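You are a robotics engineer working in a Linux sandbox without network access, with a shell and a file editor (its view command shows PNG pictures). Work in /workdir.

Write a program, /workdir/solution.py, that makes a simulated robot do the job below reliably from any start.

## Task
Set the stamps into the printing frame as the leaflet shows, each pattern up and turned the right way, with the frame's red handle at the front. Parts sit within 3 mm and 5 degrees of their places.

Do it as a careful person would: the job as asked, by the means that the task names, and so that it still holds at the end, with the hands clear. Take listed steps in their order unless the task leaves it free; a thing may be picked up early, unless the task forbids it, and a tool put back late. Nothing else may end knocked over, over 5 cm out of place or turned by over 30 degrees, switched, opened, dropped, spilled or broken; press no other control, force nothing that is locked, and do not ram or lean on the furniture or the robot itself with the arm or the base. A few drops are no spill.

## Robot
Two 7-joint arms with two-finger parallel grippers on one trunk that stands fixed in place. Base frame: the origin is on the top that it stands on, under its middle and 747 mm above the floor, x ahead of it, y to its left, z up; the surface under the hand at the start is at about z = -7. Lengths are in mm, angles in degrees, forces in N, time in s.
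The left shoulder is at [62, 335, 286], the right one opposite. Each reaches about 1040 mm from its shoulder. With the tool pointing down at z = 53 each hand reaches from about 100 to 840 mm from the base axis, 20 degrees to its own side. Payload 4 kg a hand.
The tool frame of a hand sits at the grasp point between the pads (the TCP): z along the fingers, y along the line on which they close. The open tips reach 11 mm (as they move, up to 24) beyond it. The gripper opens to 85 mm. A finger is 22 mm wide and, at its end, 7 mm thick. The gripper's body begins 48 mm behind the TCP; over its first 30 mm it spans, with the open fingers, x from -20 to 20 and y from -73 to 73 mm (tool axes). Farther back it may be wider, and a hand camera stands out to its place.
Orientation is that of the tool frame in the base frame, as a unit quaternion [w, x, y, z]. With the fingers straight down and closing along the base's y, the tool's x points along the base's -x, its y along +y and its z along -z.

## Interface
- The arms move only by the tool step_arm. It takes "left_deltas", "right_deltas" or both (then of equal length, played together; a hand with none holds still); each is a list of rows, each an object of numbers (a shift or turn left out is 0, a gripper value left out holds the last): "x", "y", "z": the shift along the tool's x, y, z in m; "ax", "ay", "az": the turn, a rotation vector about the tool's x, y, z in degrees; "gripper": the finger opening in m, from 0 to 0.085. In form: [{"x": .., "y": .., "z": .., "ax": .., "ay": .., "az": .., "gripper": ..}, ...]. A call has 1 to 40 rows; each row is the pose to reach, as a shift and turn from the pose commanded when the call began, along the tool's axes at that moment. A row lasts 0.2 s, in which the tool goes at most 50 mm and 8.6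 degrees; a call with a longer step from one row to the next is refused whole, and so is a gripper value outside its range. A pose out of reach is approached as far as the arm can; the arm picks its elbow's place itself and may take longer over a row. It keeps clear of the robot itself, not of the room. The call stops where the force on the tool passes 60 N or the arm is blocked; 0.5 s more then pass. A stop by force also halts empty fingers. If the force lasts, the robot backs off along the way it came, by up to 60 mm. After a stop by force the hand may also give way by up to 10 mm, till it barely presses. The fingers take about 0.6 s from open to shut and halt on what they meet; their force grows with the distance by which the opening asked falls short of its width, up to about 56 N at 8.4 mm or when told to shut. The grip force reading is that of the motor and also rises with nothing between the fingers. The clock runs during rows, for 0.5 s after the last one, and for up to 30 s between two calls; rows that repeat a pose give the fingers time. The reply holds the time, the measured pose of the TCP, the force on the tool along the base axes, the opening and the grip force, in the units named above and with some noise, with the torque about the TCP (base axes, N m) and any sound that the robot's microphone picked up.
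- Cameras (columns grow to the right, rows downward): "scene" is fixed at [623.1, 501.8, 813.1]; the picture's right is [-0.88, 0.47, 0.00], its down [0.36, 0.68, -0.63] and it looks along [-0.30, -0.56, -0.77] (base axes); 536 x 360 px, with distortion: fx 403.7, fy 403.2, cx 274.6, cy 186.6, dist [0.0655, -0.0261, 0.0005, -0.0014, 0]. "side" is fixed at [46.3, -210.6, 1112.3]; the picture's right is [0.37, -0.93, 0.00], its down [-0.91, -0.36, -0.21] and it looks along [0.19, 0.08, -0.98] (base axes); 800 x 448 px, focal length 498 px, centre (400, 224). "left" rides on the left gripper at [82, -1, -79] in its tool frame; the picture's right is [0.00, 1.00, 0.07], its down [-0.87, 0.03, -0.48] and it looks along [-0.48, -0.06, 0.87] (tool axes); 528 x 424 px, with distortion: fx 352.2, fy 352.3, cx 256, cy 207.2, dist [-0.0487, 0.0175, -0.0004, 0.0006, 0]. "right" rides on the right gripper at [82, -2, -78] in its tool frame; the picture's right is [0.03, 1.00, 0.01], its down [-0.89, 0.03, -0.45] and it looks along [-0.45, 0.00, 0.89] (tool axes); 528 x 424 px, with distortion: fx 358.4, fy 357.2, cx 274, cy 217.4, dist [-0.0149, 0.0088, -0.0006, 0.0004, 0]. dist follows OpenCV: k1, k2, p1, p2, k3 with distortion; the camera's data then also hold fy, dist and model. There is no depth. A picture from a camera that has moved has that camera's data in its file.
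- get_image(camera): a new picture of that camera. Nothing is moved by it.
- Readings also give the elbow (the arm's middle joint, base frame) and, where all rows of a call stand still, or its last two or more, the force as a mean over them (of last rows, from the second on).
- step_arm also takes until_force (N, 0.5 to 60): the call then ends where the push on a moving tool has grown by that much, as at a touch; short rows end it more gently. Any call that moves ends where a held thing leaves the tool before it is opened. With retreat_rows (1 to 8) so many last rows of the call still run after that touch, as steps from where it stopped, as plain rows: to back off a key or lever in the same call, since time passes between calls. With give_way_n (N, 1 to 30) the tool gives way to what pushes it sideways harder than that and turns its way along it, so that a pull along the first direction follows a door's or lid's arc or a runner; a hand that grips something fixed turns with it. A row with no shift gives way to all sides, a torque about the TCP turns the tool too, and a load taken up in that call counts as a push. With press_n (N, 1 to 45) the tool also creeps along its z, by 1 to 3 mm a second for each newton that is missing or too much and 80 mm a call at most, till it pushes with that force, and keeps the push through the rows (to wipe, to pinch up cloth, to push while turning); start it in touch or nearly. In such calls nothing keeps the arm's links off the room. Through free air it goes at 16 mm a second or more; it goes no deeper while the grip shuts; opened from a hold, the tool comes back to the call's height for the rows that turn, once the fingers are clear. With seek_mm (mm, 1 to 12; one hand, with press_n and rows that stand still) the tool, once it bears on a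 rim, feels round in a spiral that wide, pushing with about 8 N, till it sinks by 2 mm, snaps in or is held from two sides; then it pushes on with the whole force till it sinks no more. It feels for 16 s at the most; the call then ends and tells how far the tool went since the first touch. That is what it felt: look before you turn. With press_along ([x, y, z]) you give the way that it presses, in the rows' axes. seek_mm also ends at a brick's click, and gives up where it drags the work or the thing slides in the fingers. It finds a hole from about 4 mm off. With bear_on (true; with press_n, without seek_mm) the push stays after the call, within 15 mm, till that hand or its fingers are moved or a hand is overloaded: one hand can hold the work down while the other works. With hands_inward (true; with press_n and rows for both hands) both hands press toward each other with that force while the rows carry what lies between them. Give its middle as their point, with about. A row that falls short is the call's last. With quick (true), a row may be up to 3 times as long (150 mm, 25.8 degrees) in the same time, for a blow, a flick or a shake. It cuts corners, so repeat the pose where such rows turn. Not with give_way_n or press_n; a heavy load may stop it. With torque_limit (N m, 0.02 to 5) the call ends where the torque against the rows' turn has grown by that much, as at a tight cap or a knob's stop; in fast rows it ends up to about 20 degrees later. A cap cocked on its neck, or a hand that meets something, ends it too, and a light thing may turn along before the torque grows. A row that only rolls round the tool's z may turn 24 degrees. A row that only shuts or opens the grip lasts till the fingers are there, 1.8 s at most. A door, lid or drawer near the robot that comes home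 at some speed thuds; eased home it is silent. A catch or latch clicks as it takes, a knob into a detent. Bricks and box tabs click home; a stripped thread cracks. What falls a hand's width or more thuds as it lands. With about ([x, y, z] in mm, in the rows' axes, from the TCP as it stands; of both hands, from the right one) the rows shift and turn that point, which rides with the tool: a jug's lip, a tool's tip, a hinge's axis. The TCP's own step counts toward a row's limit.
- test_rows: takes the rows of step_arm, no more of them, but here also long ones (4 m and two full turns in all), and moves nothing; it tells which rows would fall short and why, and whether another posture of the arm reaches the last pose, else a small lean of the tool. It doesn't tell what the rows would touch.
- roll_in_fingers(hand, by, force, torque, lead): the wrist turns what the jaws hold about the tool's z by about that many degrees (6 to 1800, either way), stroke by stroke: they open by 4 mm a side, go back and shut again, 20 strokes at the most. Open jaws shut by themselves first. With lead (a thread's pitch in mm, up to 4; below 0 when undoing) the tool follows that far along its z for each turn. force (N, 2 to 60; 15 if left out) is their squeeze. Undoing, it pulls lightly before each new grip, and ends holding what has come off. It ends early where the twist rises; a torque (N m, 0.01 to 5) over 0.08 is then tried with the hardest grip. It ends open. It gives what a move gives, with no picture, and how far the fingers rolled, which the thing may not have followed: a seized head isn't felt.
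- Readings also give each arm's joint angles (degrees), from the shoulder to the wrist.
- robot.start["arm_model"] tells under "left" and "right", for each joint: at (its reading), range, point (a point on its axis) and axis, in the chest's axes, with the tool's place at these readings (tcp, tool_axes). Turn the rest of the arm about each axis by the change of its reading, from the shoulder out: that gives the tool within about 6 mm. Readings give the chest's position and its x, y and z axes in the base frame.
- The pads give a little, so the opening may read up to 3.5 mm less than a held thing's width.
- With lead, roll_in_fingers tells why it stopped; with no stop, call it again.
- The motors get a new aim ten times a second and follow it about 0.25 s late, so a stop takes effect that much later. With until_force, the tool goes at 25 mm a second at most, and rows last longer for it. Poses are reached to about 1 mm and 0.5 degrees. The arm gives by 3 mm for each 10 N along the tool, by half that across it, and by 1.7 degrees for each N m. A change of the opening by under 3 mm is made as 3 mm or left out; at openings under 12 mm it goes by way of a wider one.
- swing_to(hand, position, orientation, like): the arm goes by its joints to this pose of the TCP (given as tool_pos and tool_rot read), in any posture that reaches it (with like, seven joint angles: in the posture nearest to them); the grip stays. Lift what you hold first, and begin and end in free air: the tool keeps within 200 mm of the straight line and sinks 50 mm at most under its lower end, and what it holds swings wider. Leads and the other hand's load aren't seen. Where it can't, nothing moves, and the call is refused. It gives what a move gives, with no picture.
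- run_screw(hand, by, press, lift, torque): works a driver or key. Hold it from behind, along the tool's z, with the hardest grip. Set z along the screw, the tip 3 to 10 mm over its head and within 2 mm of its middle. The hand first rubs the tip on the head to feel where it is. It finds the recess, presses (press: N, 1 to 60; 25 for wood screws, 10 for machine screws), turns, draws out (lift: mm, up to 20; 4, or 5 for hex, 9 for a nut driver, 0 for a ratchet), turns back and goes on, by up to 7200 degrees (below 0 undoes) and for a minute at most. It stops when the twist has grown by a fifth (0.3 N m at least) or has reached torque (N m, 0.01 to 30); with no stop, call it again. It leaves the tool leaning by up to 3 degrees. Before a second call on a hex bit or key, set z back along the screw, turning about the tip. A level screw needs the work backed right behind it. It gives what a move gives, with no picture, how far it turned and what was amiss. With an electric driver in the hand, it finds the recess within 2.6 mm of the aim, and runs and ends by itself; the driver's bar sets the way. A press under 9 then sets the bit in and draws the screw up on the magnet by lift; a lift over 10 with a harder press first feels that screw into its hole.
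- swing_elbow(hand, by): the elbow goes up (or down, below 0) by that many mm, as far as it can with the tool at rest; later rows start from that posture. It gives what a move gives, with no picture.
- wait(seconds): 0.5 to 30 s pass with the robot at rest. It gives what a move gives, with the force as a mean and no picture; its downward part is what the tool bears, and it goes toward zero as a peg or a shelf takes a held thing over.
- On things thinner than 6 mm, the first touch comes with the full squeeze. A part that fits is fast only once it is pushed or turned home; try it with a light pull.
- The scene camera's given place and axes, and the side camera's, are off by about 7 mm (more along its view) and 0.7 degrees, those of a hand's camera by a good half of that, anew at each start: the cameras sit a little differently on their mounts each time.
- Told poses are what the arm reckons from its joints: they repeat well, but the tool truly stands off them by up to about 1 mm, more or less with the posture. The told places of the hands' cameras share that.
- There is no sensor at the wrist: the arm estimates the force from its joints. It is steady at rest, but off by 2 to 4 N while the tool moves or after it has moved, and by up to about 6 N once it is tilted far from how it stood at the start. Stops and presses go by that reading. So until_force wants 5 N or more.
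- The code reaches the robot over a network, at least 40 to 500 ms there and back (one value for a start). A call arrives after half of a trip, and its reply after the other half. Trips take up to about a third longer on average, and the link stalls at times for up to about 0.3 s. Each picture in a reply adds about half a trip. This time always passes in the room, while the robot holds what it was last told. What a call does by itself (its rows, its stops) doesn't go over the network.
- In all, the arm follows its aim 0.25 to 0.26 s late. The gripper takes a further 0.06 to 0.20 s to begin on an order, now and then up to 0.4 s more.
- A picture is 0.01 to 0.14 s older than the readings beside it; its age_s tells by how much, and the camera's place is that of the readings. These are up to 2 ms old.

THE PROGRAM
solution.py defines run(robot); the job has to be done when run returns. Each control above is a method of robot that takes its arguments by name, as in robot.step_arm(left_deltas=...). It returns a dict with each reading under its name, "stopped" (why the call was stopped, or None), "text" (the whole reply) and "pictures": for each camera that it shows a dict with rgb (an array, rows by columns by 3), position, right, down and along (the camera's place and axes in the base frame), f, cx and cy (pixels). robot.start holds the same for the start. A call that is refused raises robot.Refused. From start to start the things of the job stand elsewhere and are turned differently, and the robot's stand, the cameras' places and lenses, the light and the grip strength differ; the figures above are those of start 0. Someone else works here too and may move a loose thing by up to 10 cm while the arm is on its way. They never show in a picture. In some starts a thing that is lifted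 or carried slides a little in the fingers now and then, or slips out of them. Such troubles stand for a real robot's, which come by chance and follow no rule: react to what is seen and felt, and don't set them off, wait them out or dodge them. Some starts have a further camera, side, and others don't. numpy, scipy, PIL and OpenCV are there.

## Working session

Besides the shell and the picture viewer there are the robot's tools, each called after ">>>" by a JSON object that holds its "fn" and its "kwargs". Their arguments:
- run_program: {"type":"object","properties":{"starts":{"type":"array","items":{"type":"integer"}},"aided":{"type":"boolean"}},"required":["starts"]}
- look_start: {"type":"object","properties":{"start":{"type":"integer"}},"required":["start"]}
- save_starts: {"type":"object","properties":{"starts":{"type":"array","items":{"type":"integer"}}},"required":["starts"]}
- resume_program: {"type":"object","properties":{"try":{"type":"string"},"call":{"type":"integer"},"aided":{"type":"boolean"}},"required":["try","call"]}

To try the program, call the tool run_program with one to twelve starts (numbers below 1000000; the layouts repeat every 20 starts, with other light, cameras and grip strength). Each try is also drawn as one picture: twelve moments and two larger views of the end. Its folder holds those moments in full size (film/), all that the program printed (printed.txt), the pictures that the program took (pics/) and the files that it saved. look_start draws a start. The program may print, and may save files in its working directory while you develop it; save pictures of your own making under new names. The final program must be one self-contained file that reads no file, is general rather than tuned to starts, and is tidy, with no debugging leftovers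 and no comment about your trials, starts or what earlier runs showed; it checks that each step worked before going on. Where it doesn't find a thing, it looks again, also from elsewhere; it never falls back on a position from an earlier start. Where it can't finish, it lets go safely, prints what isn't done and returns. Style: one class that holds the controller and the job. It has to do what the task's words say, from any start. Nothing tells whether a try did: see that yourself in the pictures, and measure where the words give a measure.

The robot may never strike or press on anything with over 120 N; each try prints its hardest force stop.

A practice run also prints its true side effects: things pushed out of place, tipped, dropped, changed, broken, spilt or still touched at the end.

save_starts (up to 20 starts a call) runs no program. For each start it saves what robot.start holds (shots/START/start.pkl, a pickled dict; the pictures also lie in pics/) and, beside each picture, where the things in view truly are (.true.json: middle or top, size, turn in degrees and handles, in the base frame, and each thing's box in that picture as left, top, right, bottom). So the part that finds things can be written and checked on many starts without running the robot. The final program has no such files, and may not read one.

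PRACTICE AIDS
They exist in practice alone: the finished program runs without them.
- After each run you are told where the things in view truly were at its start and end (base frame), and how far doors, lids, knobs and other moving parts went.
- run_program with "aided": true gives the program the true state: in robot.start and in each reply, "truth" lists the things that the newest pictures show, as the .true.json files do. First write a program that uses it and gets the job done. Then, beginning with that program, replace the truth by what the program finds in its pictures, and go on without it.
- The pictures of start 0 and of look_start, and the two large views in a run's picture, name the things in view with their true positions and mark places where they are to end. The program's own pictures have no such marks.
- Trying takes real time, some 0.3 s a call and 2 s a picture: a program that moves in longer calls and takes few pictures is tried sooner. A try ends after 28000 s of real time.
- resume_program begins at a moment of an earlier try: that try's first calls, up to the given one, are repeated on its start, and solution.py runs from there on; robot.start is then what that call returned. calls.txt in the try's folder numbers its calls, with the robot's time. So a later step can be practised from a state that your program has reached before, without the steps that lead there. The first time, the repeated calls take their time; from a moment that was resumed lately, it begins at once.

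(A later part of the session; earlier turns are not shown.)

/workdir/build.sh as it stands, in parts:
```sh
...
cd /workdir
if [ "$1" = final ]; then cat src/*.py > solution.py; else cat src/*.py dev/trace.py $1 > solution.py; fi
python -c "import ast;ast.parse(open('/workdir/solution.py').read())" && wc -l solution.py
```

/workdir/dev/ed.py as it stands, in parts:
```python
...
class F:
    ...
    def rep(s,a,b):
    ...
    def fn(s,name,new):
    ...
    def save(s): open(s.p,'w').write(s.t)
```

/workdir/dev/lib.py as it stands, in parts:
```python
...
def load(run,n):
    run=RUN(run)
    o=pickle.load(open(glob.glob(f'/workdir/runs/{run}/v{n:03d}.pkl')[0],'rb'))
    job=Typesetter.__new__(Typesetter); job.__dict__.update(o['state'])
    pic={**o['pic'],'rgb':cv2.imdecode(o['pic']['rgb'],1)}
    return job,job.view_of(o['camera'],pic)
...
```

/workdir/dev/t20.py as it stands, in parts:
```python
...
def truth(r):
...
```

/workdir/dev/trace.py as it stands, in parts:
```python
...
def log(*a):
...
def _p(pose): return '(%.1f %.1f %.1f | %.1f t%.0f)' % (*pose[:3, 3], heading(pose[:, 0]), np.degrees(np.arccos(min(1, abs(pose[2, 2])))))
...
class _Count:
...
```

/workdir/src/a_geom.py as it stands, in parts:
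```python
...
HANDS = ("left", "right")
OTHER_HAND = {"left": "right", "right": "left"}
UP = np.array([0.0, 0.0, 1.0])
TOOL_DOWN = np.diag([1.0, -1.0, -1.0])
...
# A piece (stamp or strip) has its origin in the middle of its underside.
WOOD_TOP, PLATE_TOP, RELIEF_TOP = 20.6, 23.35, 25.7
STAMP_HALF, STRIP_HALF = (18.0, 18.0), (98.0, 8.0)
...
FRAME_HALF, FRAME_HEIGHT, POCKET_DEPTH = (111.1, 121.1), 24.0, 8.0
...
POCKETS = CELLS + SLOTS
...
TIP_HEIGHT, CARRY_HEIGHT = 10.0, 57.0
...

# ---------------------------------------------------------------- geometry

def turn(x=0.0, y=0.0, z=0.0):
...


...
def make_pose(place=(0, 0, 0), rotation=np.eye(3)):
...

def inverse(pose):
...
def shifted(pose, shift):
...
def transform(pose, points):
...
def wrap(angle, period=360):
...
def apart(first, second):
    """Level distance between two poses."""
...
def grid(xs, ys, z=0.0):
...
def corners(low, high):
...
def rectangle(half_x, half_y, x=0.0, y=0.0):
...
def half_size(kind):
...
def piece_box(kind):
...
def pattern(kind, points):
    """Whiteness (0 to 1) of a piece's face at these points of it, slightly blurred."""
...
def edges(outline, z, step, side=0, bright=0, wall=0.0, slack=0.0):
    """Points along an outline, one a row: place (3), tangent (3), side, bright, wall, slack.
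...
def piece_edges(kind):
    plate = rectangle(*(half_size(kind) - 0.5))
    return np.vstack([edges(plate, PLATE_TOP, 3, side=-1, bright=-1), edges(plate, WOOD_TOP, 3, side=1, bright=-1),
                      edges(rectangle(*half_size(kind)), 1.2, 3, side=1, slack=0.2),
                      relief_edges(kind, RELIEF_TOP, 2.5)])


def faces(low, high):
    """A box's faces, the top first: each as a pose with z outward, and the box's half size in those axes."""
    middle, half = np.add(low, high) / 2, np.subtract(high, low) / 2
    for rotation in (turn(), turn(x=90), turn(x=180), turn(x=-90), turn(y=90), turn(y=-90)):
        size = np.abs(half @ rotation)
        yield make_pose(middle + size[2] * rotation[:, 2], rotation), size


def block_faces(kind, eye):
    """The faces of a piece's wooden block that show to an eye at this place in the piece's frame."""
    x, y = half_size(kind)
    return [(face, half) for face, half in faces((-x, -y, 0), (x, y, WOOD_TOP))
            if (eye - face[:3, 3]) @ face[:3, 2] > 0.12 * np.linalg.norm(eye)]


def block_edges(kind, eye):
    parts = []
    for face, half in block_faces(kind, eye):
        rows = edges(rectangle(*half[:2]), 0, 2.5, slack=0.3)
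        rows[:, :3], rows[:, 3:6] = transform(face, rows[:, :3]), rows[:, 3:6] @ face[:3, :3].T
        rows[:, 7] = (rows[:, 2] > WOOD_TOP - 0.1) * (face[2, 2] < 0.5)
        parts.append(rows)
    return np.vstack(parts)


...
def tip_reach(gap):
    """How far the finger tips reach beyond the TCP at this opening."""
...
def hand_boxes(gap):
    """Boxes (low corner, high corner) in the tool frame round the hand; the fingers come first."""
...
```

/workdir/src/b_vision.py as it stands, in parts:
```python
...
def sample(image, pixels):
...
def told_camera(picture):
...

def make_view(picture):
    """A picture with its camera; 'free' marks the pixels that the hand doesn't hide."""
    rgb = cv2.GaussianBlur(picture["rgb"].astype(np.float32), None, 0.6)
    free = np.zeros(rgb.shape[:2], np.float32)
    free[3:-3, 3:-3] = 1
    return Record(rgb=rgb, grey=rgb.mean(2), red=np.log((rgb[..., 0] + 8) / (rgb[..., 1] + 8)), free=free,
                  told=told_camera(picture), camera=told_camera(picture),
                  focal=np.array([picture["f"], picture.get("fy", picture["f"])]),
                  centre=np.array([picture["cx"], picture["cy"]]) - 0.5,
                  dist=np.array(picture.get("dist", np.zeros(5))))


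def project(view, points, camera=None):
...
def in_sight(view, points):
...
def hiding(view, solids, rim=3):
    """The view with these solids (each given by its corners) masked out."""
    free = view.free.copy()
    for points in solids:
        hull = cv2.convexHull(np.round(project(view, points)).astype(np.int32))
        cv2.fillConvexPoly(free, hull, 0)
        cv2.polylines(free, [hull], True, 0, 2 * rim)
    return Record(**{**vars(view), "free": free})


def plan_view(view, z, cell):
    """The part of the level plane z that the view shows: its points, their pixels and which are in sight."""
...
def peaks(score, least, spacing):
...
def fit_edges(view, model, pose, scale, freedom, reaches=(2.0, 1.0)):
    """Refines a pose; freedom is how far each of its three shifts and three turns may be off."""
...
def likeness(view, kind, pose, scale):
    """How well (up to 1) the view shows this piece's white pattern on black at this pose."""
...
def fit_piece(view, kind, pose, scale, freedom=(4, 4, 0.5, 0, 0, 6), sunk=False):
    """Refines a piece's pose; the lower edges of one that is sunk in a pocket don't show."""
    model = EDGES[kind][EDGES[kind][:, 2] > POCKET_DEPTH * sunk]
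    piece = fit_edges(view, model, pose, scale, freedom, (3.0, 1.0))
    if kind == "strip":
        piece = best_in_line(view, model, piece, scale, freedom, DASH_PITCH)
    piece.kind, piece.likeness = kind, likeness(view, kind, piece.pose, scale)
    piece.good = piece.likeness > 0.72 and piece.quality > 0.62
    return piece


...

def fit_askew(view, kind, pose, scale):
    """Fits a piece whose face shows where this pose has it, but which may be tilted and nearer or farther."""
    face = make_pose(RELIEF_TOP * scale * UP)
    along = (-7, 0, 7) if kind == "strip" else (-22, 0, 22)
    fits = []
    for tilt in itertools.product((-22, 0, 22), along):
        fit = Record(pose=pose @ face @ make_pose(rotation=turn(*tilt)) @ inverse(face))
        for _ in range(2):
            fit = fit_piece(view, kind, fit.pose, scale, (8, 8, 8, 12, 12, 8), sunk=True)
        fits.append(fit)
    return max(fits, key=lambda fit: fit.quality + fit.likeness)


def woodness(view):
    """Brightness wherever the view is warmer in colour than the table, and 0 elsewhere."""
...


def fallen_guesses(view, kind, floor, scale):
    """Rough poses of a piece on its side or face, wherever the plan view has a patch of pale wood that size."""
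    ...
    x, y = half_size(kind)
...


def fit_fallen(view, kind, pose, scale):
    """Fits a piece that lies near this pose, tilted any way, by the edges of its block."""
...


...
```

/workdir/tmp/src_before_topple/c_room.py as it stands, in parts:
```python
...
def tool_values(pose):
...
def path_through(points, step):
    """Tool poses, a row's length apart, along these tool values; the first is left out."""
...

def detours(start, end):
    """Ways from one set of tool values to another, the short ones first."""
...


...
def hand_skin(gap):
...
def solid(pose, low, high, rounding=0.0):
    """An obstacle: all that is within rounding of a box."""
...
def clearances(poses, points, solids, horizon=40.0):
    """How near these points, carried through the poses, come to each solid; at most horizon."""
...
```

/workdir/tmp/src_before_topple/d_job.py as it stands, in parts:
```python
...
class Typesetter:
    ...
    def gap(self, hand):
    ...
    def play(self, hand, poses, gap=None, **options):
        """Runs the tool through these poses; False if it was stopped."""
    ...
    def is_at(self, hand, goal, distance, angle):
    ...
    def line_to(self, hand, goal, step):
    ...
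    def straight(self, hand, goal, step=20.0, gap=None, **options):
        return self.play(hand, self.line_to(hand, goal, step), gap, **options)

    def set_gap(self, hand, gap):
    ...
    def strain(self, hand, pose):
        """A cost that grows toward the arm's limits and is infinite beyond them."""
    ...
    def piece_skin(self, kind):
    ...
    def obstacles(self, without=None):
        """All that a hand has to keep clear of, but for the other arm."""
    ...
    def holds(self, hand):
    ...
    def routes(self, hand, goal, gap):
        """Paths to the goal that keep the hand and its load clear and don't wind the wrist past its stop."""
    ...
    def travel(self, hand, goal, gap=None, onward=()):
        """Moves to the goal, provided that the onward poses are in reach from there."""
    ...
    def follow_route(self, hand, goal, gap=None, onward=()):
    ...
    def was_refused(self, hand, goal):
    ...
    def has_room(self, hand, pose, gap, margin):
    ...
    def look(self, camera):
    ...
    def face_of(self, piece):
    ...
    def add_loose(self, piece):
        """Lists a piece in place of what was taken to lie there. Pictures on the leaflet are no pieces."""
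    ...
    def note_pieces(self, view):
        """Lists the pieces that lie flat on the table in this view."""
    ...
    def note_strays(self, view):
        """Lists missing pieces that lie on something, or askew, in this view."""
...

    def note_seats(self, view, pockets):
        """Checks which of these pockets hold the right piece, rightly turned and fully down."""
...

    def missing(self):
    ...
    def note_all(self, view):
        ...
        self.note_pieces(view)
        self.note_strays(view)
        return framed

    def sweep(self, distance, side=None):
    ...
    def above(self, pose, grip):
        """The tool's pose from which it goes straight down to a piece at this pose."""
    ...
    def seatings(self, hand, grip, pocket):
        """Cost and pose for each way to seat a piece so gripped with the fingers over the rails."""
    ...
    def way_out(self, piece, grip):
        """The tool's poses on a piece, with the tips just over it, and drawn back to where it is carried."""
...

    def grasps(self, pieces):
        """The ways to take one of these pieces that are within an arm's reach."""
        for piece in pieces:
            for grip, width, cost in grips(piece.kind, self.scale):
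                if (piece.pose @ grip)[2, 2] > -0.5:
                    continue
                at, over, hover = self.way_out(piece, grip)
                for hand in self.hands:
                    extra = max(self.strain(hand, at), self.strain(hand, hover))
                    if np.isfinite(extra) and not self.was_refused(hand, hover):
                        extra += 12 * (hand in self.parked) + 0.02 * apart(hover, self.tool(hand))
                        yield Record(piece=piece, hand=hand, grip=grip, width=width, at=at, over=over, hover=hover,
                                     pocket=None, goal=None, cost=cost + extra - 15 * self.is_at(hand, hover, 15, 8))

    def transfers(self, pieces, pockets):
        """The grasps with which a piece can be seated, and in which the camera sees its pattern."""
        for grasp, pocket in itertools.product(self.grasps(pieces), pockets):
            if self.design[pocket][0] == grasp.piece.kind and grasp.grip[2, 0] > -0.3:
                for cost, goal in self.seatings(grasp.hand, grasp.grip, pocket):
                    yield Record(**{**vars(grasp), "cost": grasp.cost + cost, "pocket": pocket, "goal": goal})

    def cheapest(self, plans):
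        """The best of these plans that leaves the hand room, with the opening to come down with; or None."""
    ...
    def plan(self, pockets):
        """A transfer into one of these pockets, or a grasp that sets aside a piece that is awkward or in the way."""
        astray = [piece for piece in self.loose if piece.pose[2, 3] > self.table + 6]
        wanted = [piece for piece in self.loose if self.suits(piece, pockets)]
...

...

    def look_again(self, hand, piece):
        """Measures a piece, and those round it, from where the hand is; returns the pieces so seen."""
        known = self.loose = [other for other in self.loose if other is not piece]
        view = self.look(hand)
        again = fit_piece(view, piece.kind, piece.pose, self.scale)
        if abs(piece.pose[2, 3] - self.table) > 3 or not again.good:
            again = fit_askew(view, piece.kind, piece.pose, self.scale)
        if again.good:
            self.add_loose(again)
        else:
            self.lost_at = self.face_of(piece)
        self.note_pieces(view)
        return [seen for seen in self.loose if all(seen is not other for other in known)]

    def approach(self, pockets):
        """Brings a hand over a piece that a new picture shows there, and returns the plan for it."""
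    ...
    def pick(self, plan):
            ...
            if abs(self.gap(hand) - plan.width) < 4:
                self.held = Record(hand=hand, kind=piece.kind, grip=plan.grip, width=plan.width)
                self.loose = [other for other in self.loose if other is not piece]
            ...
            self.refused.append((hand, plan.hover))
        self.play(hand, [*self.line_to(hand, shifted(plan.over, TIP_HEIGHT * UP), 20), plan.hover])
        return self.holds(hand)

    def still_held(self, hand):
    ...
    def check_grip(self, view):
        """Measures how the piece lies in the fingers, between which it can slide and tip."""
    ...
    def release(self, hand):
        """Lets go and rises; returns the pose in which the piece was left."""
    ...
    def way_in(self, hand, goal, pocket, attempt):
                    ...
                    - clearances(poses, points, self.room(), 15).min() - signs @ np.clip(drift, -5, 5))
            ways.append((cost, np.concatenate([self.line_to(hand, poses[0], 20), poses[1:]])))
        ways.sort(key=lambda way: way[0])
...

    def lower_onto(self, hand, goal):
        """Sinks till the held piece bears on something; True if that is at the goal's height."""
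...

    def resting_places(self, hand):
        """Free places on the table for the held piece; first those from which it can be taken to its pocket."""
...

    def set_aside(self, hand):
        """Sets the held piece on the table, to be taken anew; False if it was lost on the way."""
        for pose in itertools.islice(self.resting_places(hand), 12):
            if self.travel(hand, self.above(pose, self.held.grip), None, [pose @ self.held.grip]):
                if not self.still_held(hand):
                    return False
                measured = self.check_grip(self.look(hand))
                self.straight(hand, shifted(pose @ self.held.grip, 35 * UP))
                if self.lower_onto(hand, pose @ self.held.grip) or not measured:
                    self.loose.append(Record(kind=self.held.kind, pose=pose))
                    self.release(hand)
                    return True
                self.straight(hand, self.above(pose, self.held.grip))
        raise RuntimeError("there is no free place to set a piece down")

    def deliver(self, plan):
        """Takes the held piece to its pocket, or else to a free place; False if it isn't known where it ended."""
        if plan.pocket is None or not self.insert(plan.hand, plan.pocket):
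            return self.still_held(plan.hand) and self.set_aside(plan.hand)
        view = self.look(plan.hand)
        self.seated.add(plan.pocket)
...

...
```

```bash
cd /workdir/dev && python - <<'E'
from ed import *
f=F('src/a_geom.py')
f.fn('faces','''
def faces(low, high):
    """A box's faces, the top first: each with its pose, z outward, and the box's half size in those axes."""
    middle, half = np.add(low, high) / 2, np.subtract(high, low) / 2
    return [Record(pose=make_pose(middle + half * rotation[:, 2], rotation), half=np.abs(half @ rotation))
            for rotation in (turn(), turn(x=90), turn(x=180), turn(x=-90), turn(y=90), turn(y=-90))]
''')
f.fn('block_faces','''
def block_faces(kind):
    x, y = half_size(kind) - BEVEL
    return faces((-x, -y, BEVEL), (x, y, WOOD_TOP))
''')
f.fn('block_edges','''
def face_edges(face):
    """The edges round a face of a piece's wooden block, which is brighter than the plate on it."""
    rows = edges(rectangle(*face.half[:2]), 0, 2.5, slack=0.3)
    rows[:, :3], rows[:, 3:6] = transform(face.pose, rows[:, :3]), rows[:, 3:6] @ face.pose[:3, :3].T
    rows[:, 7] = (rows[:, 2] > WOOD_TOP - 0.1) * (face.pose[2, 2] < 0.5)
    return rows
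''')
f.rep("WOOD_TOP, PLATE_TOP, RELIEF_TOP = 20.6, 23.35, 25.7","WOOD_TOP, PLATE_TOP, RELIEF_TOP, BEVEL = 20.6, 23.35, 25.7, 0.5").rep("half_size(kind) - 0.5","half_size(kind) - BEVEL").save()

f=F('src/b_vision.py')
for n in ('fit_fallen','fallen_guesses','woodness'): f.fn(n,'')
f.fn('fit_askew','''
def fit_tilted(view, kind, pose, scale):
    """Refines the pose of a piece that needn't lie flat, by its pattern."""
    freedom = (8, 8, 8, 12, 12, 8)
    return fit_piece(view, kind, fit_piece(view, kind, pose, scale, freedom, sunk=True).pose, scale, freedom, sunk=True)


def fit_fallen(view, kind, pose, scale):
    """Refines the pose of a piece whose pattern needn't show, by its wooden block."""
    for reach in (5.0, 3.0, 1.5):
        eye = transform(inverse(pose), view.camera[:3, 3]) / scale
        shown = [face for face in block_faces(kind) if transform(inverse(face.pose), eye)[2] > np.linalg.norm(eye) / 8]
        model = np.vstack([face_edges(face) for face in shown])
        piece = fit_edges(view, model, pose, scale, (8, 8, 8, 12, 12, 12), (reach,))
        pose = piece.pose

    def levels(image, points):
        points = transform(pose, points * scale)
        return np.percentile(np.r_[0, sample(image, project(view, points))[in_sight(view, points)]], [6, 50, 90])

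    top = max(shown, key=lambda face: pose[2] @ face.pose[:, 2])
    area = grid(*(np.arange(2 - half, half - 2, 2) for half in top.half[:2]))
    low, _, high = levels(view.wood, transform(top.pose, area))
    piece.kind, piece.fallen, piece.likeness = kind, True, low / (high + 5)
    piece.good = piece.likeness > 0.65 and piece.quality > 0.86
    if piece.good and kind == "strip":
        seam = np.vstack([model[model[:, 7] > 0, :3], top.pose[:3, 3]])
        piece.good = levels(view.grey, seam + 1.5 * UP)[1] < levels(view.grey, seam - 2.5 * UP)[1] / 2
    piece.score = piece.good + piece.quality + piece.lead / 500
    return piece


def fit_askew(view, kind, pose, scale, fallen=False):
    """Fits a piece that shows where this pose has it, but which may be tilted and nearer or farther."""
    pivot = transform(pose, (WOOD_TOP / 2 if fallen else RELIEF_TOP) * scale * UP)
    fits = []
    for roll, pitch in itertools.product((-23, 0, 23), (-7, 0, 7) if kind == "strip" else (-23, 0, 23)):
        tilt = make_pose(pivot, turn(*roll * pose[:3, 0] + pitch * np.cross(UP, pose[:3, 0])))
        fits.append((fit_fallen if fallen else fit_tilted)(view, kind, tilt @ shifted(pose, -pivot), scale))
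    return max(fits, key=lambda fit: fit.score)


def fallen_guesses(view, kind, floor, scale):
    """Rough poses of a piece on its side or its face, wherever the plan view has a patch of pale wood that size."""
    cell, guesses = 2.0, []
    for face in block_faces(kind)[1:2 if kind == "strip" else 3]:
        points, pixels, seen = plan_view(view, floor + 2 * face.half[2] * scale, cell * scale)
        wood = cv2.morphologyEx(sample(view.wood, pixels) * seen, cv2.MORPH_OPEN, np.ones((3, 3)))
        span = np.arange(-face.half[0] // cell - 8, face.half[0] // cell + 10) * cell
        yaws, scores = np.arange(0, 180, 200 / face.half[0]), []
        for yaw in yaws:
            out = (np.abs(grid(span, span) @ turn(z=yaw)) - face.half)[..., :2].max(2)
            inside, ring = out < -1, (out > 1) & (out < 7)
            scores.append(cv2.filter2D(wood, -1, inside / inside.sum() - 0.7 * ring / ring.sum()))
        best, choice = np.max(scores, 0), np.argmax(scores, 0)
        under = inverse(make_pose(face.pose[:3, 3] * scale, face.pose[:3, :3]))
        guesses += [make_pose(points[at], turn(z=yaws[choice[at]] + flip)) @ under
                    for at in peaks(best, max(15, best.max() / 2), 15)[:5] for flip in (0, 180)]
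    return guesses
''')
f.rep('''    piece.kind, piece.likeness = kind, likeness(view, kind, piece.pose, scale)
    piece.good = piece.likeness > 0.72 and piece.quality > 0.62
''','''    piece.kind, piece.fallen, piece.likeness = kind, False, likeness(view, kind, piece.pose, scale)
    piece.good, piece.score = piece.likeness > 0.72 and piece.quality > 0.62, piece.likeness + piece.quality
''')
f.rep('''def make_view(picture):''','''def woodness(rgb):
    """Brightness wherever a picture is warmer in colour than the table, and 0 elsewhere."""
    warmth, grey = np.log((rgb[..., 0] + 8) / (rgb[..., 2] + 8)), rgb.mean(2)
    table = np.percentile(warmth[grey >= np.median(grey)], 25)
    return (rgb[..., 1] * np.clip((warmth - table - 0.08) / 0.22, 0, 1)).astype(np.float32)


def make_view(picture):''').rep("told=told_camera(picture), camera=told_camera(picture),","wood=woodness(rgb), told=told_camera(picture), camera=told_camera(picture),").save()

f=F('src/c_room.py')
f.fn('grips','''
def grips(kind, scale, top=0):
    """The ways to grip a piece that lies with this face up.

    Each has the tool's pose on the piece, the width gripped, a cost, and the piece's most upright pose on the
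    table that leaning the tool can bring about.
    """
    sides, places = ((0, 180), (0, -20, 20, -40, 40)) if kind == "strip" else ((0, 90, 180, 270), (0, -6, 6, -12, 12))
    box, found = piece_box(kind) * scale, []
    face = faces(*box)[top]
    depth = min(RELIEF_TOP * scale - TIP_HEIGHT, 2 * face.half[2] - 4)
    for side, lean, along in itertools.product(sides, (0, 12, -12, 24, -24, 35, -35, 45), places):
        facing = turn(z=side)
        width = 2 * np.abs(facing[:, 1]) @ face.half
        rotation = facing @ turn(y=-lean) @ TOOL_DOWN
        tips = facing @ [along + 0.1 * lean, 0, 10 * np.sin(np.radians(abs(lean))) - depth]
        leans = [lean] if kind == "strip" else [lean, -35, 55]
        rest = max((turn(*facing[:, 1] * (lean - other)) @ face.pose[:3, :3].T for other in leans),
                   key=lambda turned: round(turned[2, 2], 2))
        outline = corners(*box) @ rest.T
        cost = max(lean, -2 * lean) + 70 * abs(along) / face.half[0] + 3 * np.degrees(np.arccos(round(rest[2, 2], 4)))
        found.append(Record(grip=face.pose @ make_pose(tips - tip_reach(width) * rotation[:, 2], rotation), width=width,
                            cost=cost, rest=make_pose(-np.r_[outline.mean(0)[:2], outline[:, 2].min()], rest)))
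    return found
''').save()

f=F('src/d_job.py')
f.rep('''    def note_seats(''','''    def bed(self, view, piece):
        """Slides a fallen piece along the line of sight till it rests on something; False if nothing is near."""
        sight = view.camera[:3, 3] - piece.pose[:3, 3]
        points, solids = self.piece_skin(piece.kind), self.obstacles()
        for rise in range(-14, 13):
            if clearances(shifted(piece.pose, rise * sight / sight[2]), points, solids).min() > -2:
                piece.pose = shifted(piece.pose, (rise + 2) * sight / sight[2])
                return rise > -14
        return False

    def note_fallen(self, view):
        """Lists a missing piece that lies on its side or its face in this view. Its kind is a guess."""
        for kind in list(self.missing())[:1]:
            fits = [fit_askew(view, kind, pose, self.scale, fallen=True) for rise in (0, 20, 40)
                    for pose in fallen_guesses(view, kind, self.table + rise, self.scale)]
            for piece in sorted(fits, key=lambda fit: -fit.score):
                if piece.good and piece.shown > 0.9 and self.bed(view, piece):
                    self.add_loose(piece)
                    break

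    def note_seats(''')
f.rep("        self.note_strays(view)\n","        self.note_strays(view)\n        self.note_fallen(view)\n")
f.fn('grasps','''
    def grasps(self, pieces):
        """The ways to take one of these pieces that are within an arm's reach."""
        for piece in pieces:
            top = np.argmax([piece.pose[2] @ face.pose[:, 2] for face in block_faces(piece.kind)])
            for way in (way for way in grips(piece.kind, self.scale, top) if (piece.pose @ way.grip)[2, 2] < -0.5):
                at, over, hover = self.way_out(piece, way.grip)
                for hand in self.hands:
                    cost = way.cost + max(self.strain(hand, at), self.strain(hand, hover)) + 60 * abs(at[2, 1])
                    if np.isfinite(cost) and not self.was_refused(hand, hover):
                        cost += 12 * (hand in self.parked) + 0.02 * apart(hover, self.tool(hand))
                        yield amended(way, piece=piece, hand=hand, at=at, over=over, hover=hover, pocket=None,
                                      goal=None, cost=cost - 15 * self.is_at(hand, hover, 15, 8))
''')
f.rep('''yield Record(**{**vars(grasp), "cost": grasp.cost + cost, "pocket": pocket, "goal": goal})''','yield amended(grasp, cost=grasp.cost + cost, pocket=pocket, goal=goal)')
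f.rep("if self.design[pocket][0] == grasp.piece.kind and grasp.grip[2, 0] > -0.3:","if self.design[pocket][0] == grasp.piece.kind and grasp.grip[2, 0] > -0.3 and not grasp.piece.fallen:")
f.rep("if piece.pose[2, 3] > self.table + 6]","if piece.fallen or piece.pose[2, 3] > self.table + 6]")
f.fn('look_again','''
    def look_again(self, hand, piece):
        """Measures a piece, and those round it, from where the hand is; returns the pieces so seen."""
        known = self.loose = [other for other in self.loose if other is not piece]
        view = self.look(hand)
        again = fit_piece(view, piece.kind, piece.pose, self.scale)
        if piece.fallen or abs(piece.pose[2, 3] - self.table) > 3 or not again.good:
            again = fit_askew(view, piece.kind, piece.pose, self.scale, piece.fallen)
        if again.good and (not again.fallen or self.bed(view, again)):
            self.add_loose(again)
        else:
            self.lost_at = self.face_of(piece)
        self.note_pieces(view)
        return [seen for seen in self.loose if all(seen is not other for other in known)]
''')
f.rep("self.held = Record(hand=hand, kind=piece.kind, grip=plan.grip, width=plan.width)","self.held = amended(plan, kind=piece.kind, fallen=piece.fallen)")
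f.rep("key=lambda fit: fit.quality + fit.likeness)","key=lambda fit: fit.score)")
f.fn('resting_places','''
    def meetings(self, giver, taker):
        """Poses for the held strip, each with a grip, in which the other hand can take it from the pattern's side."""
        held, found = self.held, []
        roll = turn(x=np.copysign(45, -held.grip[1, 2]))
        fist = [solid(held.grip, *box) for box in hand_boxes(held.width + 10)]
        ways = [amended(way, grip=shifted(way.grip, (held.grip[0, 3] + along, 0, 0)))
                for way in grips(held.kind, self.scale) if way.cost == 0 for along in (-55, 55)]
        ways = [way for way in ways if abs(way.grip[0, 3]) < 75 and clearances(way.grip, hand_skin(45), fist).min() > 6]
        for way, x, y, yaw in itertools.product(ways, (220, 300, 380), (-180, -90, 0, 90, 180), range(0, 360, 30)):
            pose = make_pose((x, y, self.table + CARRY_HEIGHT + 12), turn(z=yaw) @ roll)
            tools = {giver: pose @ held.grip, taker: pose @ way.grip}
            if tools["right"][1, 2] - tools["left"][1, 2] > 1:
                cost = sum(self.strain(hand, tool) + abs(self.roll(hand, tool)) / 5 for hand, tool in tools.items())
                found.append((cost + apart(pose, self.tool(giver)) / 20, pose, way, tools))
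        for cost, pose, way, tools in sorted(found, key=lambda meeting: meeting[0]):
            if np.isfinite(cost) and all(self.has_room(hand, tool, 45, 5) for hand, tool in tools.items()):
                yield pose, way

    def hand_over(self, giver):
        """Rights a strip that lay on its side by passing it to the other hand."""
        taker, back = OTHER_HAND[giver], make_pose(-60 * UP)
        for pose, way in itertools.islice(self.meetings(giver, taker), 0, 24, 3):
            goal = pose @ way.grip
            if (self.still_held(giver) and self.travel(giver, pose @ self.held.grip) and self.still_held(giver)
                    and self.follow_route(taker, goal @ back, 45, [goal])):
                if self.straight(taker, goal, 5, until_force=12) and self.clasp(taker, way.width):
                    self.set_gap(giver, self.held.width + 10)
                    self.held = amended(way, hand=taker, kind=self.held.kind, fallen=False)
                    self.straight(giver, self.tool(giver) @ back)
                    return
                self.straight(taker, goal @ back)

    def resting_places(self, hand):
        """Free places on the table for the held piece; first those from which it can be taken to its pocket."""
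        held, solids, fingers = self.held, self.obstacles(), hand_skin(self.held.width + 8)
        pocket = min(set(range(len(POCKETS))) - self.seated, key=lambda pocket: self.design[pocket][0] != held.kind)
        outline = transform(held.rest, self.piece_skin(held.kind)) * [1, 1, 0] + 23 * UP
        ground = cv2.convexHull(np.array(self.ground, np.float32))
        spots = grid(*(np.arange(axis.min(), axis.max(), 25) for axis in ground[:, 0].T), self.table).reshape(-1, 3)
        spots = [spot for spot in spots if cv2.pointPolygonTest(ground, spot[:2], False) > 0]
        spots.sort(key=lambda spot: np.linalg.norm(spot - self.tool(hand)[:3, 3]))
        yaw, makeshift = tool_values(self.tool(hand))[5] - tool_values(held.rest @ held.grip)[5], []
        for spot, change in itertools.product(spots, (0, 45, -45, 90, -90, 135, -135, 180)):
            piece = Record(kind=held.kind, pose=make_pose(spot, turn(z=yaw + change)), fallen=False)
            pose, room = piece.pose @ held.rest, clearances(piece.pose, outline, solids).min()
            tool = pose @ held.grip
            if room > 8 and self.strain(hand, tool) < 25 and clearances(tool, fingers, solids).min() > 2:
                onward = room > 22 and self.cheapest(self.transfers([piece], [pocket]))
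                if onward and onward.cost < 50:
                    yield pose
                else:
                    makeshift.append(pose)
        yield from makeshift
''')
f.fn('set_aside','''
    def set_aside(self, hand):
        """Sets the held piece on the table, to be taken anew; False if it isn't known how it lies."""
        held = self.held
        for pose in itertools.islice(self.resting_places(hand), 12):
            if self.travel(hand, self.above(pose, held.grip), None, [pose @ held.grip]):
                if not self.still_held(hand):
                    return False
                measured = not held.fallen and self.check_grip(self.look(hand))
                self.straight(hand, shifted(pose @ held.grip, 35 * UP))
                if self.lower_onto(hand, pose @ held.grip) or not measured:
                    self.lost_at = self.release(hand)[:3, 3]
                    if not held.fallen:
                        self.loose.append(Record(kind=held.kind, pose=pose, fallen=False))
                    return not held.fallen
                self.straight(hand, self.above(pose, held.grip))
        raise RuntimeError("there is no free place to set a piece down")
''')
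f.rep('''        if plan.pocket is None or not self.insert(plan.hand, plan.pocket):
            return self.still_held(plan.hand) and self.set_aside(plan.hand)
''','''        if plan.piece.kind == "strip" and abs(plan.grip[2, 1]) > 0.5:
            self.hand_over(plan.hand)
        if plan.pocket is None or not self.insert(plan.hand, plan.pocket):
            return any(self.still_held(hand) and self.set_aside(hand) for hand in HANDS)
''')
f.fn('pick','''
    def clasp(self, hand, width):
        """Shuts the fingers; True if they meet something of this width. If not, they open again."""
        opening = self.gap(hand)
        self.set_gap(hand, max(width - 12, 0))
        caught = abs(self.gap(hand) - width) < 4
        if not caught:
            self.set_gap(hand, opening)
        return caught

    def pick(self, plan):
        """Takes the piece and lifts it; False if the fingers didn't get it."""
        hand, piece = plan.hand, plan.piece
        self.straight(hand, plan.over, gap=plan.opening)
        if apart(self.tool(hand), plan.over) > (plan.opening - plan.width) / 7:
            self.straight(hand, plan.over)
        self.straight(hand, plan.at, 5, until_force=12)
        if self.is_at(hand, plan.at, 3, 2) and self.clasp(hand, plan.width):
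            self.held = amended(plan, kind=piece.kind, fallen=piece.fallen)
            self.loose = [other for other in self.loose if other is not piece]
        else:
            self.refused.append((hand, plan.hover))
        self.play(hand, [*self.line_to(hand, shifted(plan.over, TIP_HEIGHT * UP), 20),
                         *line(shifted(plan.over, TIP_HEIGHT * UP), plan.hover, 25)])
        return self.holds(hand)
''')
f.fn('line_to','')
f.rep("self.line_to(hand, goal, step)","line(self.tool(hand), goal, step)").rep("self.line_to(hand, poses[0], 20)","line(self.tool(hand), poses[0], 20)")
f.rep('''        self.play(hand, [*self.line_to(hand, shifted(plan.over, TIP_HEIGHT * UP), 20),
                         *line(shifted(plan.over, TIP_HEIGHT * UP), plan.hover, 25)])
''','''        lifted = shifted(plan.over, TIP_HEIGHT * UP)
        self.play(hand, [*line(self.tool(hand), lifted, 20), *line(lifted, plan.hover, 30)])
''')
f.save()
F('src/c_room.py').rep('''def detours(''','''def line(first, last, step):
    """Tool poses along the straight way from one pose to another."""
    start, end = tool_values(first), tool_values(last)
    end[5] = start[5] + wrap(end[5] - start[5])
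    return path_through([start, end], step)


def detours(''').save()
F('src/a_geom.py').rep('''# ---------------------------------------------------------------- geometry
''','''def amended(record, **changes):
    return Record(**{**vars(record), **changes})


# ---------------------------------------------------------------- geometry
''').save()
F('src/b_vision.py').rep('Record(**{**vars(view), "free": free})','amended(view, free=free)').save()
f=F('dev/trace.py')
f.rep('''    def note_seats(''','''    def note_fallen(self, view):
        k = list(self.loose); t = _time.time(); super().note_fallen(view)
        for p in self.loose:
            if all(p is not q for q in k): log('FALLEN', p.kind, _p(p.pose), 'up %.2f q %.2f l %.2f' % (p.pose[2, 2], p.quality, p.likeness), '%.1fs' % (_time.time() - t))
    def look_again(self, hand, piece):
        r = super().look_again(hand, piece)
        if all(apart(p.pose, piece.pose) > 20 for p in r): log('NOTTHERE', piece.kind, piece.fallen)
        return r
    def hand_over(self, giver):
        super().hand_over(giver); log('HANDOVER' if self.holds(OTHER_HAND[giver]) else 'HANDOVERBAD')
    def note_seats(''').save()
F('dev/lib.py').rep("    pic={**o['pic']","    for p in job.loose: p.fallen=getattr(p,'fallen',False)\n    pic={**o['pic']").save()
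E
cat > x_drop2.py <<'E'
class Clumsy(Traced):
    drops = 0
    def insert(self, hand, pocket):
        strip = self.held.kind == 'strip'
        if pocket not in self.done and (strip or self.rng.random() < self.rate):
            self.done.add(pocket)
            _, seat = min(self.seatings(hand, self.held.grip, pocket), key=lambda w: w[0])
            path = next(self.routes(hand, self.above(seat, self.held.grip), None), None)
            if path is not None and len(path) < 38:
                out = [(np.abs(transform(inverse(self.frame), p[:3, 3])[:2]) - FRAME_HALF).max() for p in path]
                near = [i for i, o in enumerate(out) if o < (70 if strip else 25)]
                k = max(0, (near[0] if self.rng.random() < .5 else self.rng.choice(near)) - 1); rows = self.rows(hand, path[:k + 4], None)
                for r in rows[hand + '_deltas'][k:]: r['gripper'] = (self.held.width + 8) / 1000
                self.readings = self.robot.step_arm(**rows)
                self.straight(hand, shifted(self.tool(hand), 25 * UP)); self.set_gap(hand, 5)
                if not self.still_held(hand): return False
        return super().insert(hand, pocket)
def run(robot):
    t = _time.time(); job = Clumsy(_Count(robot)); job.done = set(); job.rate = 0.5; job.rng = np.random.default_rng(int(abs(robot.start['left_tool_pos'][0]) * 10))
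    try: job.run()
    except Exception: print(_tb.format_exc()[-700:]); log(_tb.format_exc())
    words = Counter(l.split()[0] for l in open('log.txt') if l.split() and l.split()[0].isupper())
    print('seated', len(job.seated), 'real %.0f' % (_time.time() - t), 'pics', job.n, ' '.join('%s:%d' % w for w in words.items()))
E
cat > t23.py <<'E'
import sys; sys.path.insert(0,'/workdir/dev')
from t20 import *
for r,n in (('17.0',23),('17.0',24),('17.7',20),('17.15',21),('17.10',23)):
  for kind in ('dot','strip'):
    job,v=load(r,n); job.loose=[]; job.note_pieces(v); job.missing=lambda:Counter({kind:1}); t=time.time(); job.note_fallen(v)
    F=[p for p in job.loose if p.fallen]
    if not F: print(r,n,kind,'none'); continue
    p=F[0]; t1=time.time(); pl=job.cheapest(job.grasps([p])); c=transform(p.pose,[0,0,12.5*job.scale])
    print(r,n,kind,'up %.2f'%p.pose[2,2],c,min((c-x['centre'] for x in truth(r)),key=np.linalg.norm),'%.1fs %.1fs'%(t1-t,time.time()-t1),pl and (pl.hand,round(pl.cost),tool_values(pl.at),round(pl.rest[2,2],2),round(pl.width)))
    if pl:
        job.held=amended(pl,kind=kind,fallen=True); t=time.time()
        if kind=='strip': pose,way=next(job.meetings(pl.hand,OTHER_HAND[pl.hand])); print('   ',tool_values(pose@pl.grip),tool_values(pose@way.grip),time.time()-t)
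        else: pose=next(job.resting_places(pl.hand)); print('   ',tool_values(pose@pl.grip),pose[2],time.time()-t)
E
export OMP_NUM_THREADS=1 OPENBLAS_NUM_THREADS=1; python t23.py 2>&1 | sed 's/np.float64//g; s/array//g' | tail -30
```

```text
17.0 23 dot up -1.00 [345.73 -49.97  28.84] [-0.27  0.03  0.84] 3.5s 0.1s ('right', 342, ([345.48, -40.19,  50.88, -35.06,  -0.73,  90.72]), (-0.0), 34)
    [365.68 129.02  19.62 -38.89 -38.89 -45.  ] [ 0.   -1.   -0.    9.86] 228.86097145080566
17.0 23 strip up 0.03 [436.26 122.82  19.13] [106.26  -8.18  14.13] 1.6s 0.0s ('right', 274, ([436.27, 124.25,  39.36,  -4.3 ,  -0.87,  74.75]), (0.0), 25)
    [377.17  85.1   84.69  38.97 -22.5  150.  ] [439.76  83.51  85.91 -38.97  22.5  -30.  ] 0.04937458038330078
17.0 24 dot up -0.02 [ 325.76 -160.48   10.46] [0.76 0.52 0.46] 3.4s 0.1s ('right', 83, ([ 324.84, -171.08,   37.56,   36.06,   -2.6 ,  -92.92]), (1.0), 34)
Traceback (most recent call last):
  File "/workdir/dev/t23.py", line 13, in <module>
    else: pose=next(job.resting_places(pl.hand)); print('   ',tool_values(pose@pl.grip),pose[2],time.time()-t)
               ~~~~^^^^^^^^^^^^^^^^^^^^^^^^^^^^^
StopIteration
```

```bash
cd /workdir && ls && wc -l src/*.py && cat build.sh && cat src/a_geom.py
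```

```text
build.sh
dev
mont.py
pics
runs
shots
solution.py
src
start0
tmp
  233 src/a_geom.py
  492 src/b_vision.py
  117 src/c_room.py
  822 src/d_job.py
 1664 total
#!/bin/sh
cd /workdir
if [ "$1" = final ]; then cat src/*.py > solution.py; else cat src/*.py dev/trace.py $1 > solution.py; fi
python -c "import ast;ast.parse(open('/workdir/solution.py').read())" && wc -l solution.py
"""Sets the stamps and border strips into the printing frame as the leaflet shows.

Lengths are in mm and angles in degrees. Poses are 4 x 4 matrices in the base frame.
The shapes below are proportions: their true size is measured in the pictures.
"""
import functools
import itertools
from collections import Counter
from types import SimpleNamespace as Record

import cv2
import numpy as np
from scipy import ndimage, optimize
from scipy.sparse.csgraph import connected_components
from scipy.spatial.transform import Rotation

HANDS = ("left", "right")
OTHER_HAND = {"left": "right", "right": "left"}
UP = np.array([0.0, 0.0, 1.0])
TOOL_DOWN = np.diag([1.0, -1.0, -1.0])
WIDE_OPEN, HAND_LENGTH, WRIST_REACH, ROLL_LIMIT = 85.0, 310.0, (248.0, 728.0), 165.0

# A piece (stamp or strip) has its origin in the middle of its underside.
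WOOD_TOP, PLATE_TOP, RELIEF_TOP, BEVEL = 20.6, 23.35, 25.7, 0.5
STAMP_HALF, STRIP_HALF = (18.0, 18.0), (98.0, 8.0)
DASH_PITCH, DASHES = 24.3, 8
SYMMETRY = {"chevron": 360, "bar": 180, "cross": 90, "dot": 90, "diamond": 90, "strip": 180}
STAMPS = [kind for kind in SYMMETRY if kind != "strip"]

# The frame has its origin in the middle of its top face and its handle toward -y.
FRAME_HALF, FRAME_HEIGHT, POCKET_DEPTH = (111.1, 121.1), 24.0, 8.0
CELL_HALF, SLOT_HALF = (18.55, 18.55), (98.9, 8.55)
HANDLE_HALF, HANDLE_OUT = 34.0, 12.0
COLUMN_PITCH, ROW_PITCH = 40.2, 55.2
CELLS = [(COLUMN_PITCH * column, ROW_PITCH * row) for row in (1, 0, -1) for column in range(-2, 3)]
SLOTS = [(0.0, 100.4), (0.0, -100.4)]
POCKETS = CELLS + SLOTS
POCKET_NAMES = [f"{row} row, stamp {number}" for row in ("back", "middle", "front") for number in range(1, 6)]
POCKET_NAMES += ["back strip", "front strip"]
STEPS = [range(0, 5), range(5, 10), range(10, 15), range(15, 17)]

# The leaflet has its origin under the middle of its lower edge and leans back toward +y, where the wall is.
SHEET_HALF, SHEET_LENGTH, SHEET_SLOPE, WALL_BEHIND = 210.0, 305.0, 60.0, 175.0
PANEL_PLACE = (126.0, 73.0)

# Heights: of the finger tips over a held piece's underside, and of that over the table while it is carried.
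TIP_HEIGHT, CARRY_HEIGHT = 10.0, 57.0

# The way of a piece's leading corner into a pocket: shift toward the two walls, height over the rim, share of each tilt.
CORNER_FIRST = [(-0.8, -3, 17, 1, 1), (-1.5, -3, 8, 1, 1), (-2.3, -3, 2, 1, 1), (-2.3, -3, 2, 1, 1),
                (-2.3, -3, -3, 1, 1), (-2.3, -3, -3, 1, 1), (0, -3, -3, 1, 1), (2, -2.5, -3, 1, 1),
                (2, -2.5, -3, 0.7, 1), (2, -2.5, -3, 0.3, 1), (1.6, -2, -3, 0, 1), (1.3, 0, -3, 0, 1),
                (1.3, 2, -3, 0, 1), (1.3, 2, -3, 0, 0.7), (1.3, 2, -3, 0, 0.35), (1, 1.6, -3.5, 0, 0),
                (0.6, 0.8, -4.5, 0, 0)]


def amended(record, **changes):
    return Record(**{**vars(record), **changes})


# ---------------------------------------------------------------- geometry

def turn(x=0.0, y=0.0, z=0.0):
    return Rotation.from_rotvec([x, y, z], degrees=True).as_matrix()


def turn_of(rotation):
    return Rotation.from_matrix(rotation[..., :3, :3]).as_rotvec(degrees=True)


def make_pose(place=(0, 0, 0), rotation=np.eye(3)):
    pose = np.eye(4)
    pose[:3, :3], pose[:3, 3] = rotation, place
    return pose


def inverse(pose):
    return make_pose(-pose[:3, :3].T @ pose[:3, 3], pose[:3, :3].T)


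def shifted(pose, shift):
    return make_pose(shift) @ pose


def transform(pose, points):
    return np.asarray(points, float) @ pose[:3, :3].T + pose[:3, 3]


def heading(vector):
    return np.degrees(np.arctan2(vector[1], vector[0]))


def wrap(angle, period=360):
    return (angle + period / 2) % period - period / 2


def apart(first, second):
    """Level distance between two poses."""
    return np.linalg.norm(first[:2, 3] - second[:2, 3])


def grid(xs, ys, z=0.0):
    x, y = np.meshgrid(xs, ys)
    return np.stack([x, y, np.full_like(x, z, dtype=float)], -1)


def corners(low, high):
    return np.array(list(itertools.product(*zip(low, high))), float)


def rectangle(half_x, half_y, x=0.0, y=0.0):
    return np.array([[-1, -1], [1, -1], [1, 1], [-1, 1]]) * [half_x, half_y] + [x, y]


# ---------------------------------------------------------------- shapes

def half_size(kind):
    return np.array(STRIP_HALF if kind == "strip" else STAMP_HALF)


def piece_box(kind):
    x, y = half_size(kind)
    return np.array([[-x, -y, 0.0], [x, y, RELIEF_TOP]])


def relief(kind):
    """Outlines of the white pattern, anticlockwise; a hole runs clockwise."""
    arrow = np.array([[0.8, 0], [-10.8, 13.7], [-13.8, 11.3], [-4.5, 0], [-13.8, -11.3], [-10.8, -13.7]])
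    rhombus = np.array([[1.0, 0], [0, 1], [-1, 0], [0, -1]])
    arm = np.array([[3.6, -3.6], [14.1, -3.6], [14.1, 3.6]])
    return {
        "chevron": [arrow, arrow + [13.1, 0]],
        "bar": [rectangle(13.5, 2.4, 0, y) for y in (-10, 0, 10)],
        "cross": [np.vstack([arm @ turn(z=90 * i)[:2, :2].T for i in range(4)])],
        "dot": [rectangle(4.2, 4.2, x, y) for x in (-8, 8) for y in (-8, 8)],
        "diamond": [15.3 * rhombus, 9.7 * rhombus[::-1]],
        "strip": [rectangle(7.7, 2.6, DASH_PITCH * (i - (DASHES - 1) / 2)) for i in range(DASHES)],
    }[kind]


def pattern(kind, points):
    """Whiteness (0 to 1) of a piece's face at these points of it, slightly blurred."""
    middle, zoom = np.array([440, 120]), 4
    canvas = np.zeros(2 * middle[::-1], np.uint8)
    cv2.fillPoly(canvas, [np.round(line * zoom + middle).astype(np.int32) for line in relief(kind)], 1)
    canvas = cv2.GaussianBlur(canvas.astype(np.float32), None, 0.8 * zoom)
    return sample(canvas, points[..., :2] * zoom + middle)


def edges(outline, z, step, side=0, bright=0, wall=0.0, slack=0.0):
    """Points along an outline, one a row: place (3), tangent (3), side, bright, wall, slack.

    side: 1 if the edge shows only where the wall under it faces the camera, -1 if only where it doesn't.
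    bright: 1 if the inside is the brighter, -1 if the darker. wall, slack: doubt in its height and place.
    """
    rows = []
    for start, end in zip(outline, np.roll(outline, -1, axis=0)):
        length = np.linalg.norm(end - start)
        along = (end - start) / length
        count = max(1, round((length - 2) / step))
        for distance in 1 + (np.arange(count) + 0.5) / count * (length - 2):
            rows.append([*(start + along * distance), z, *along, 0, side, bright, wall, slack])
    return np.array(rows)


def relief_edges(kind, z, step, yaw=0, place=(0, 0), slack=0.0):
    lines = [line @ turn(z=yaw)[:2, :2].T + place for line in relief(kind)]
    return np.vstack([edges(line, z, step, side, 1, wall, slack) for line in lines for side, wall in ((-1, 0), (1, 1.5))])


def piece_edges(kind):
    plate = rectangle(*(half_size(kind) - BEVEL))
    return np.vstack([edges(plate, PLATE_TOP, 3, side=-1, bright=-1), edges(plate, WOOD_TOP, 3, side=1, bright=-1),
                      edges(rectangle(*half_size(kind)), 1.2, 3, side=1, slack=0.2),
                      relief_edges(kind, RELIEF_TOP, 2.5)])


def faces(low, high):
    """A box's faces, the top first: each with its pose, z outward, and the box's half size in those axes."""
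    middle, half = np.add(low, high) / 2, np.subtract(high, low) / 2
    return [Record(pose=make_pose(middle + half * rotation[:, 2], rotation), half=np.abs(half @ rotation))
            for rotation in (turn(), turn(x=90), turn(x=180), turn(x=-90), turn(y=90), turn(y=-90))]


def block_faces(kind):
    x, y = half_size(kind) - BEVEL
    return faces((-x, -y, BEVEL), (x, y, WOOD_TOP))


def face_edges(face):
    """The edges round a face of a piece's wooden block, which is brighter than the plate on it."""
    rows = edges(rectangle(*face.half[:2]), 0, 2.5, slack=0.3)
    rows[:, :3], rows[:, 3:6] = transform(face.pose, rows[:, :3]), rows[:, 3:6] @ face.pose[:3, :3].T
    rows[:, 7] = (rows[:, 2] > WOOD_TOP - 0.1) * (face.pose[2, 2] < 0.5)
    return rows


def frame_edges():
    parts = [edges(rectangle(*FRAME_HALF), 0, 4, side=-1),
             edges(rectangle(*FRAME_HALF), -FRAME_HEIGHT, 4, side=1, slack=0.3)]
    for x, y in SLOTS:
        parts.append(edges(rectangle(*SLOT_HALF, x, y)[::-1], 0, 4))
    for x, y in CELLS:
        pocket = rectangle(*CELL_HALF, x, y)[::-1]
        floor = edges(pocket, -POCKET_DEPTH, 4, side=1, slack=0.4)
        under_brass = (floor[:, 3] == 0) & (np.abs(floor[:, 0]) < STRIP_HALF[0])
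        parts += [edges(pocket, 0, 4), floor[under_brass]]
    return np.vstack(parts)


EDGES = {kind: piece_edges(kind) for kind in SYMMETRY}
FRAME_EDGES = frame_edges()


def tip_reach(gap):
    """How far the finger tips reach beyond the TCP at this opening."""
    return np.sqrt(57.15 ** 2 - (gap / 2 - 5.4) ** 2) - 32.8


def hand_boxes(gap):
    """Boxes (low corner, high corner) in the tool frame round the hand; the fingers come first."""
    tip, pad = tip_reach(gap), gap / 2
    boxes = []
    for low, high in (((-11, pad, tip - 5.5), (11, pad + 7.2, tip)),
                      ((-11, pad, tip - 40), (11, pad + 14.3, tip - 5.5)),
                      ((-17, pad, tip - 62), (17, pad + 33, tip - 40)),
                      ((-19, 0, -78), (19, max(60, pad + 31), -48))):
        boxes += [(low, high), ((low[0], -high[1], low[2]), (high[0], -low[1], high[2]))]
    return boxes + [((-38, -44, -135), (38, 44, -70)), ((-68, -25, -130), (-38, 25, -75)),
                    ((38, -24, -130), (110, 24, -70)), ((-42, -42, -350), (42, 42, -135)),
                    ((42, -48, -195), (90, 48, -135))]
```

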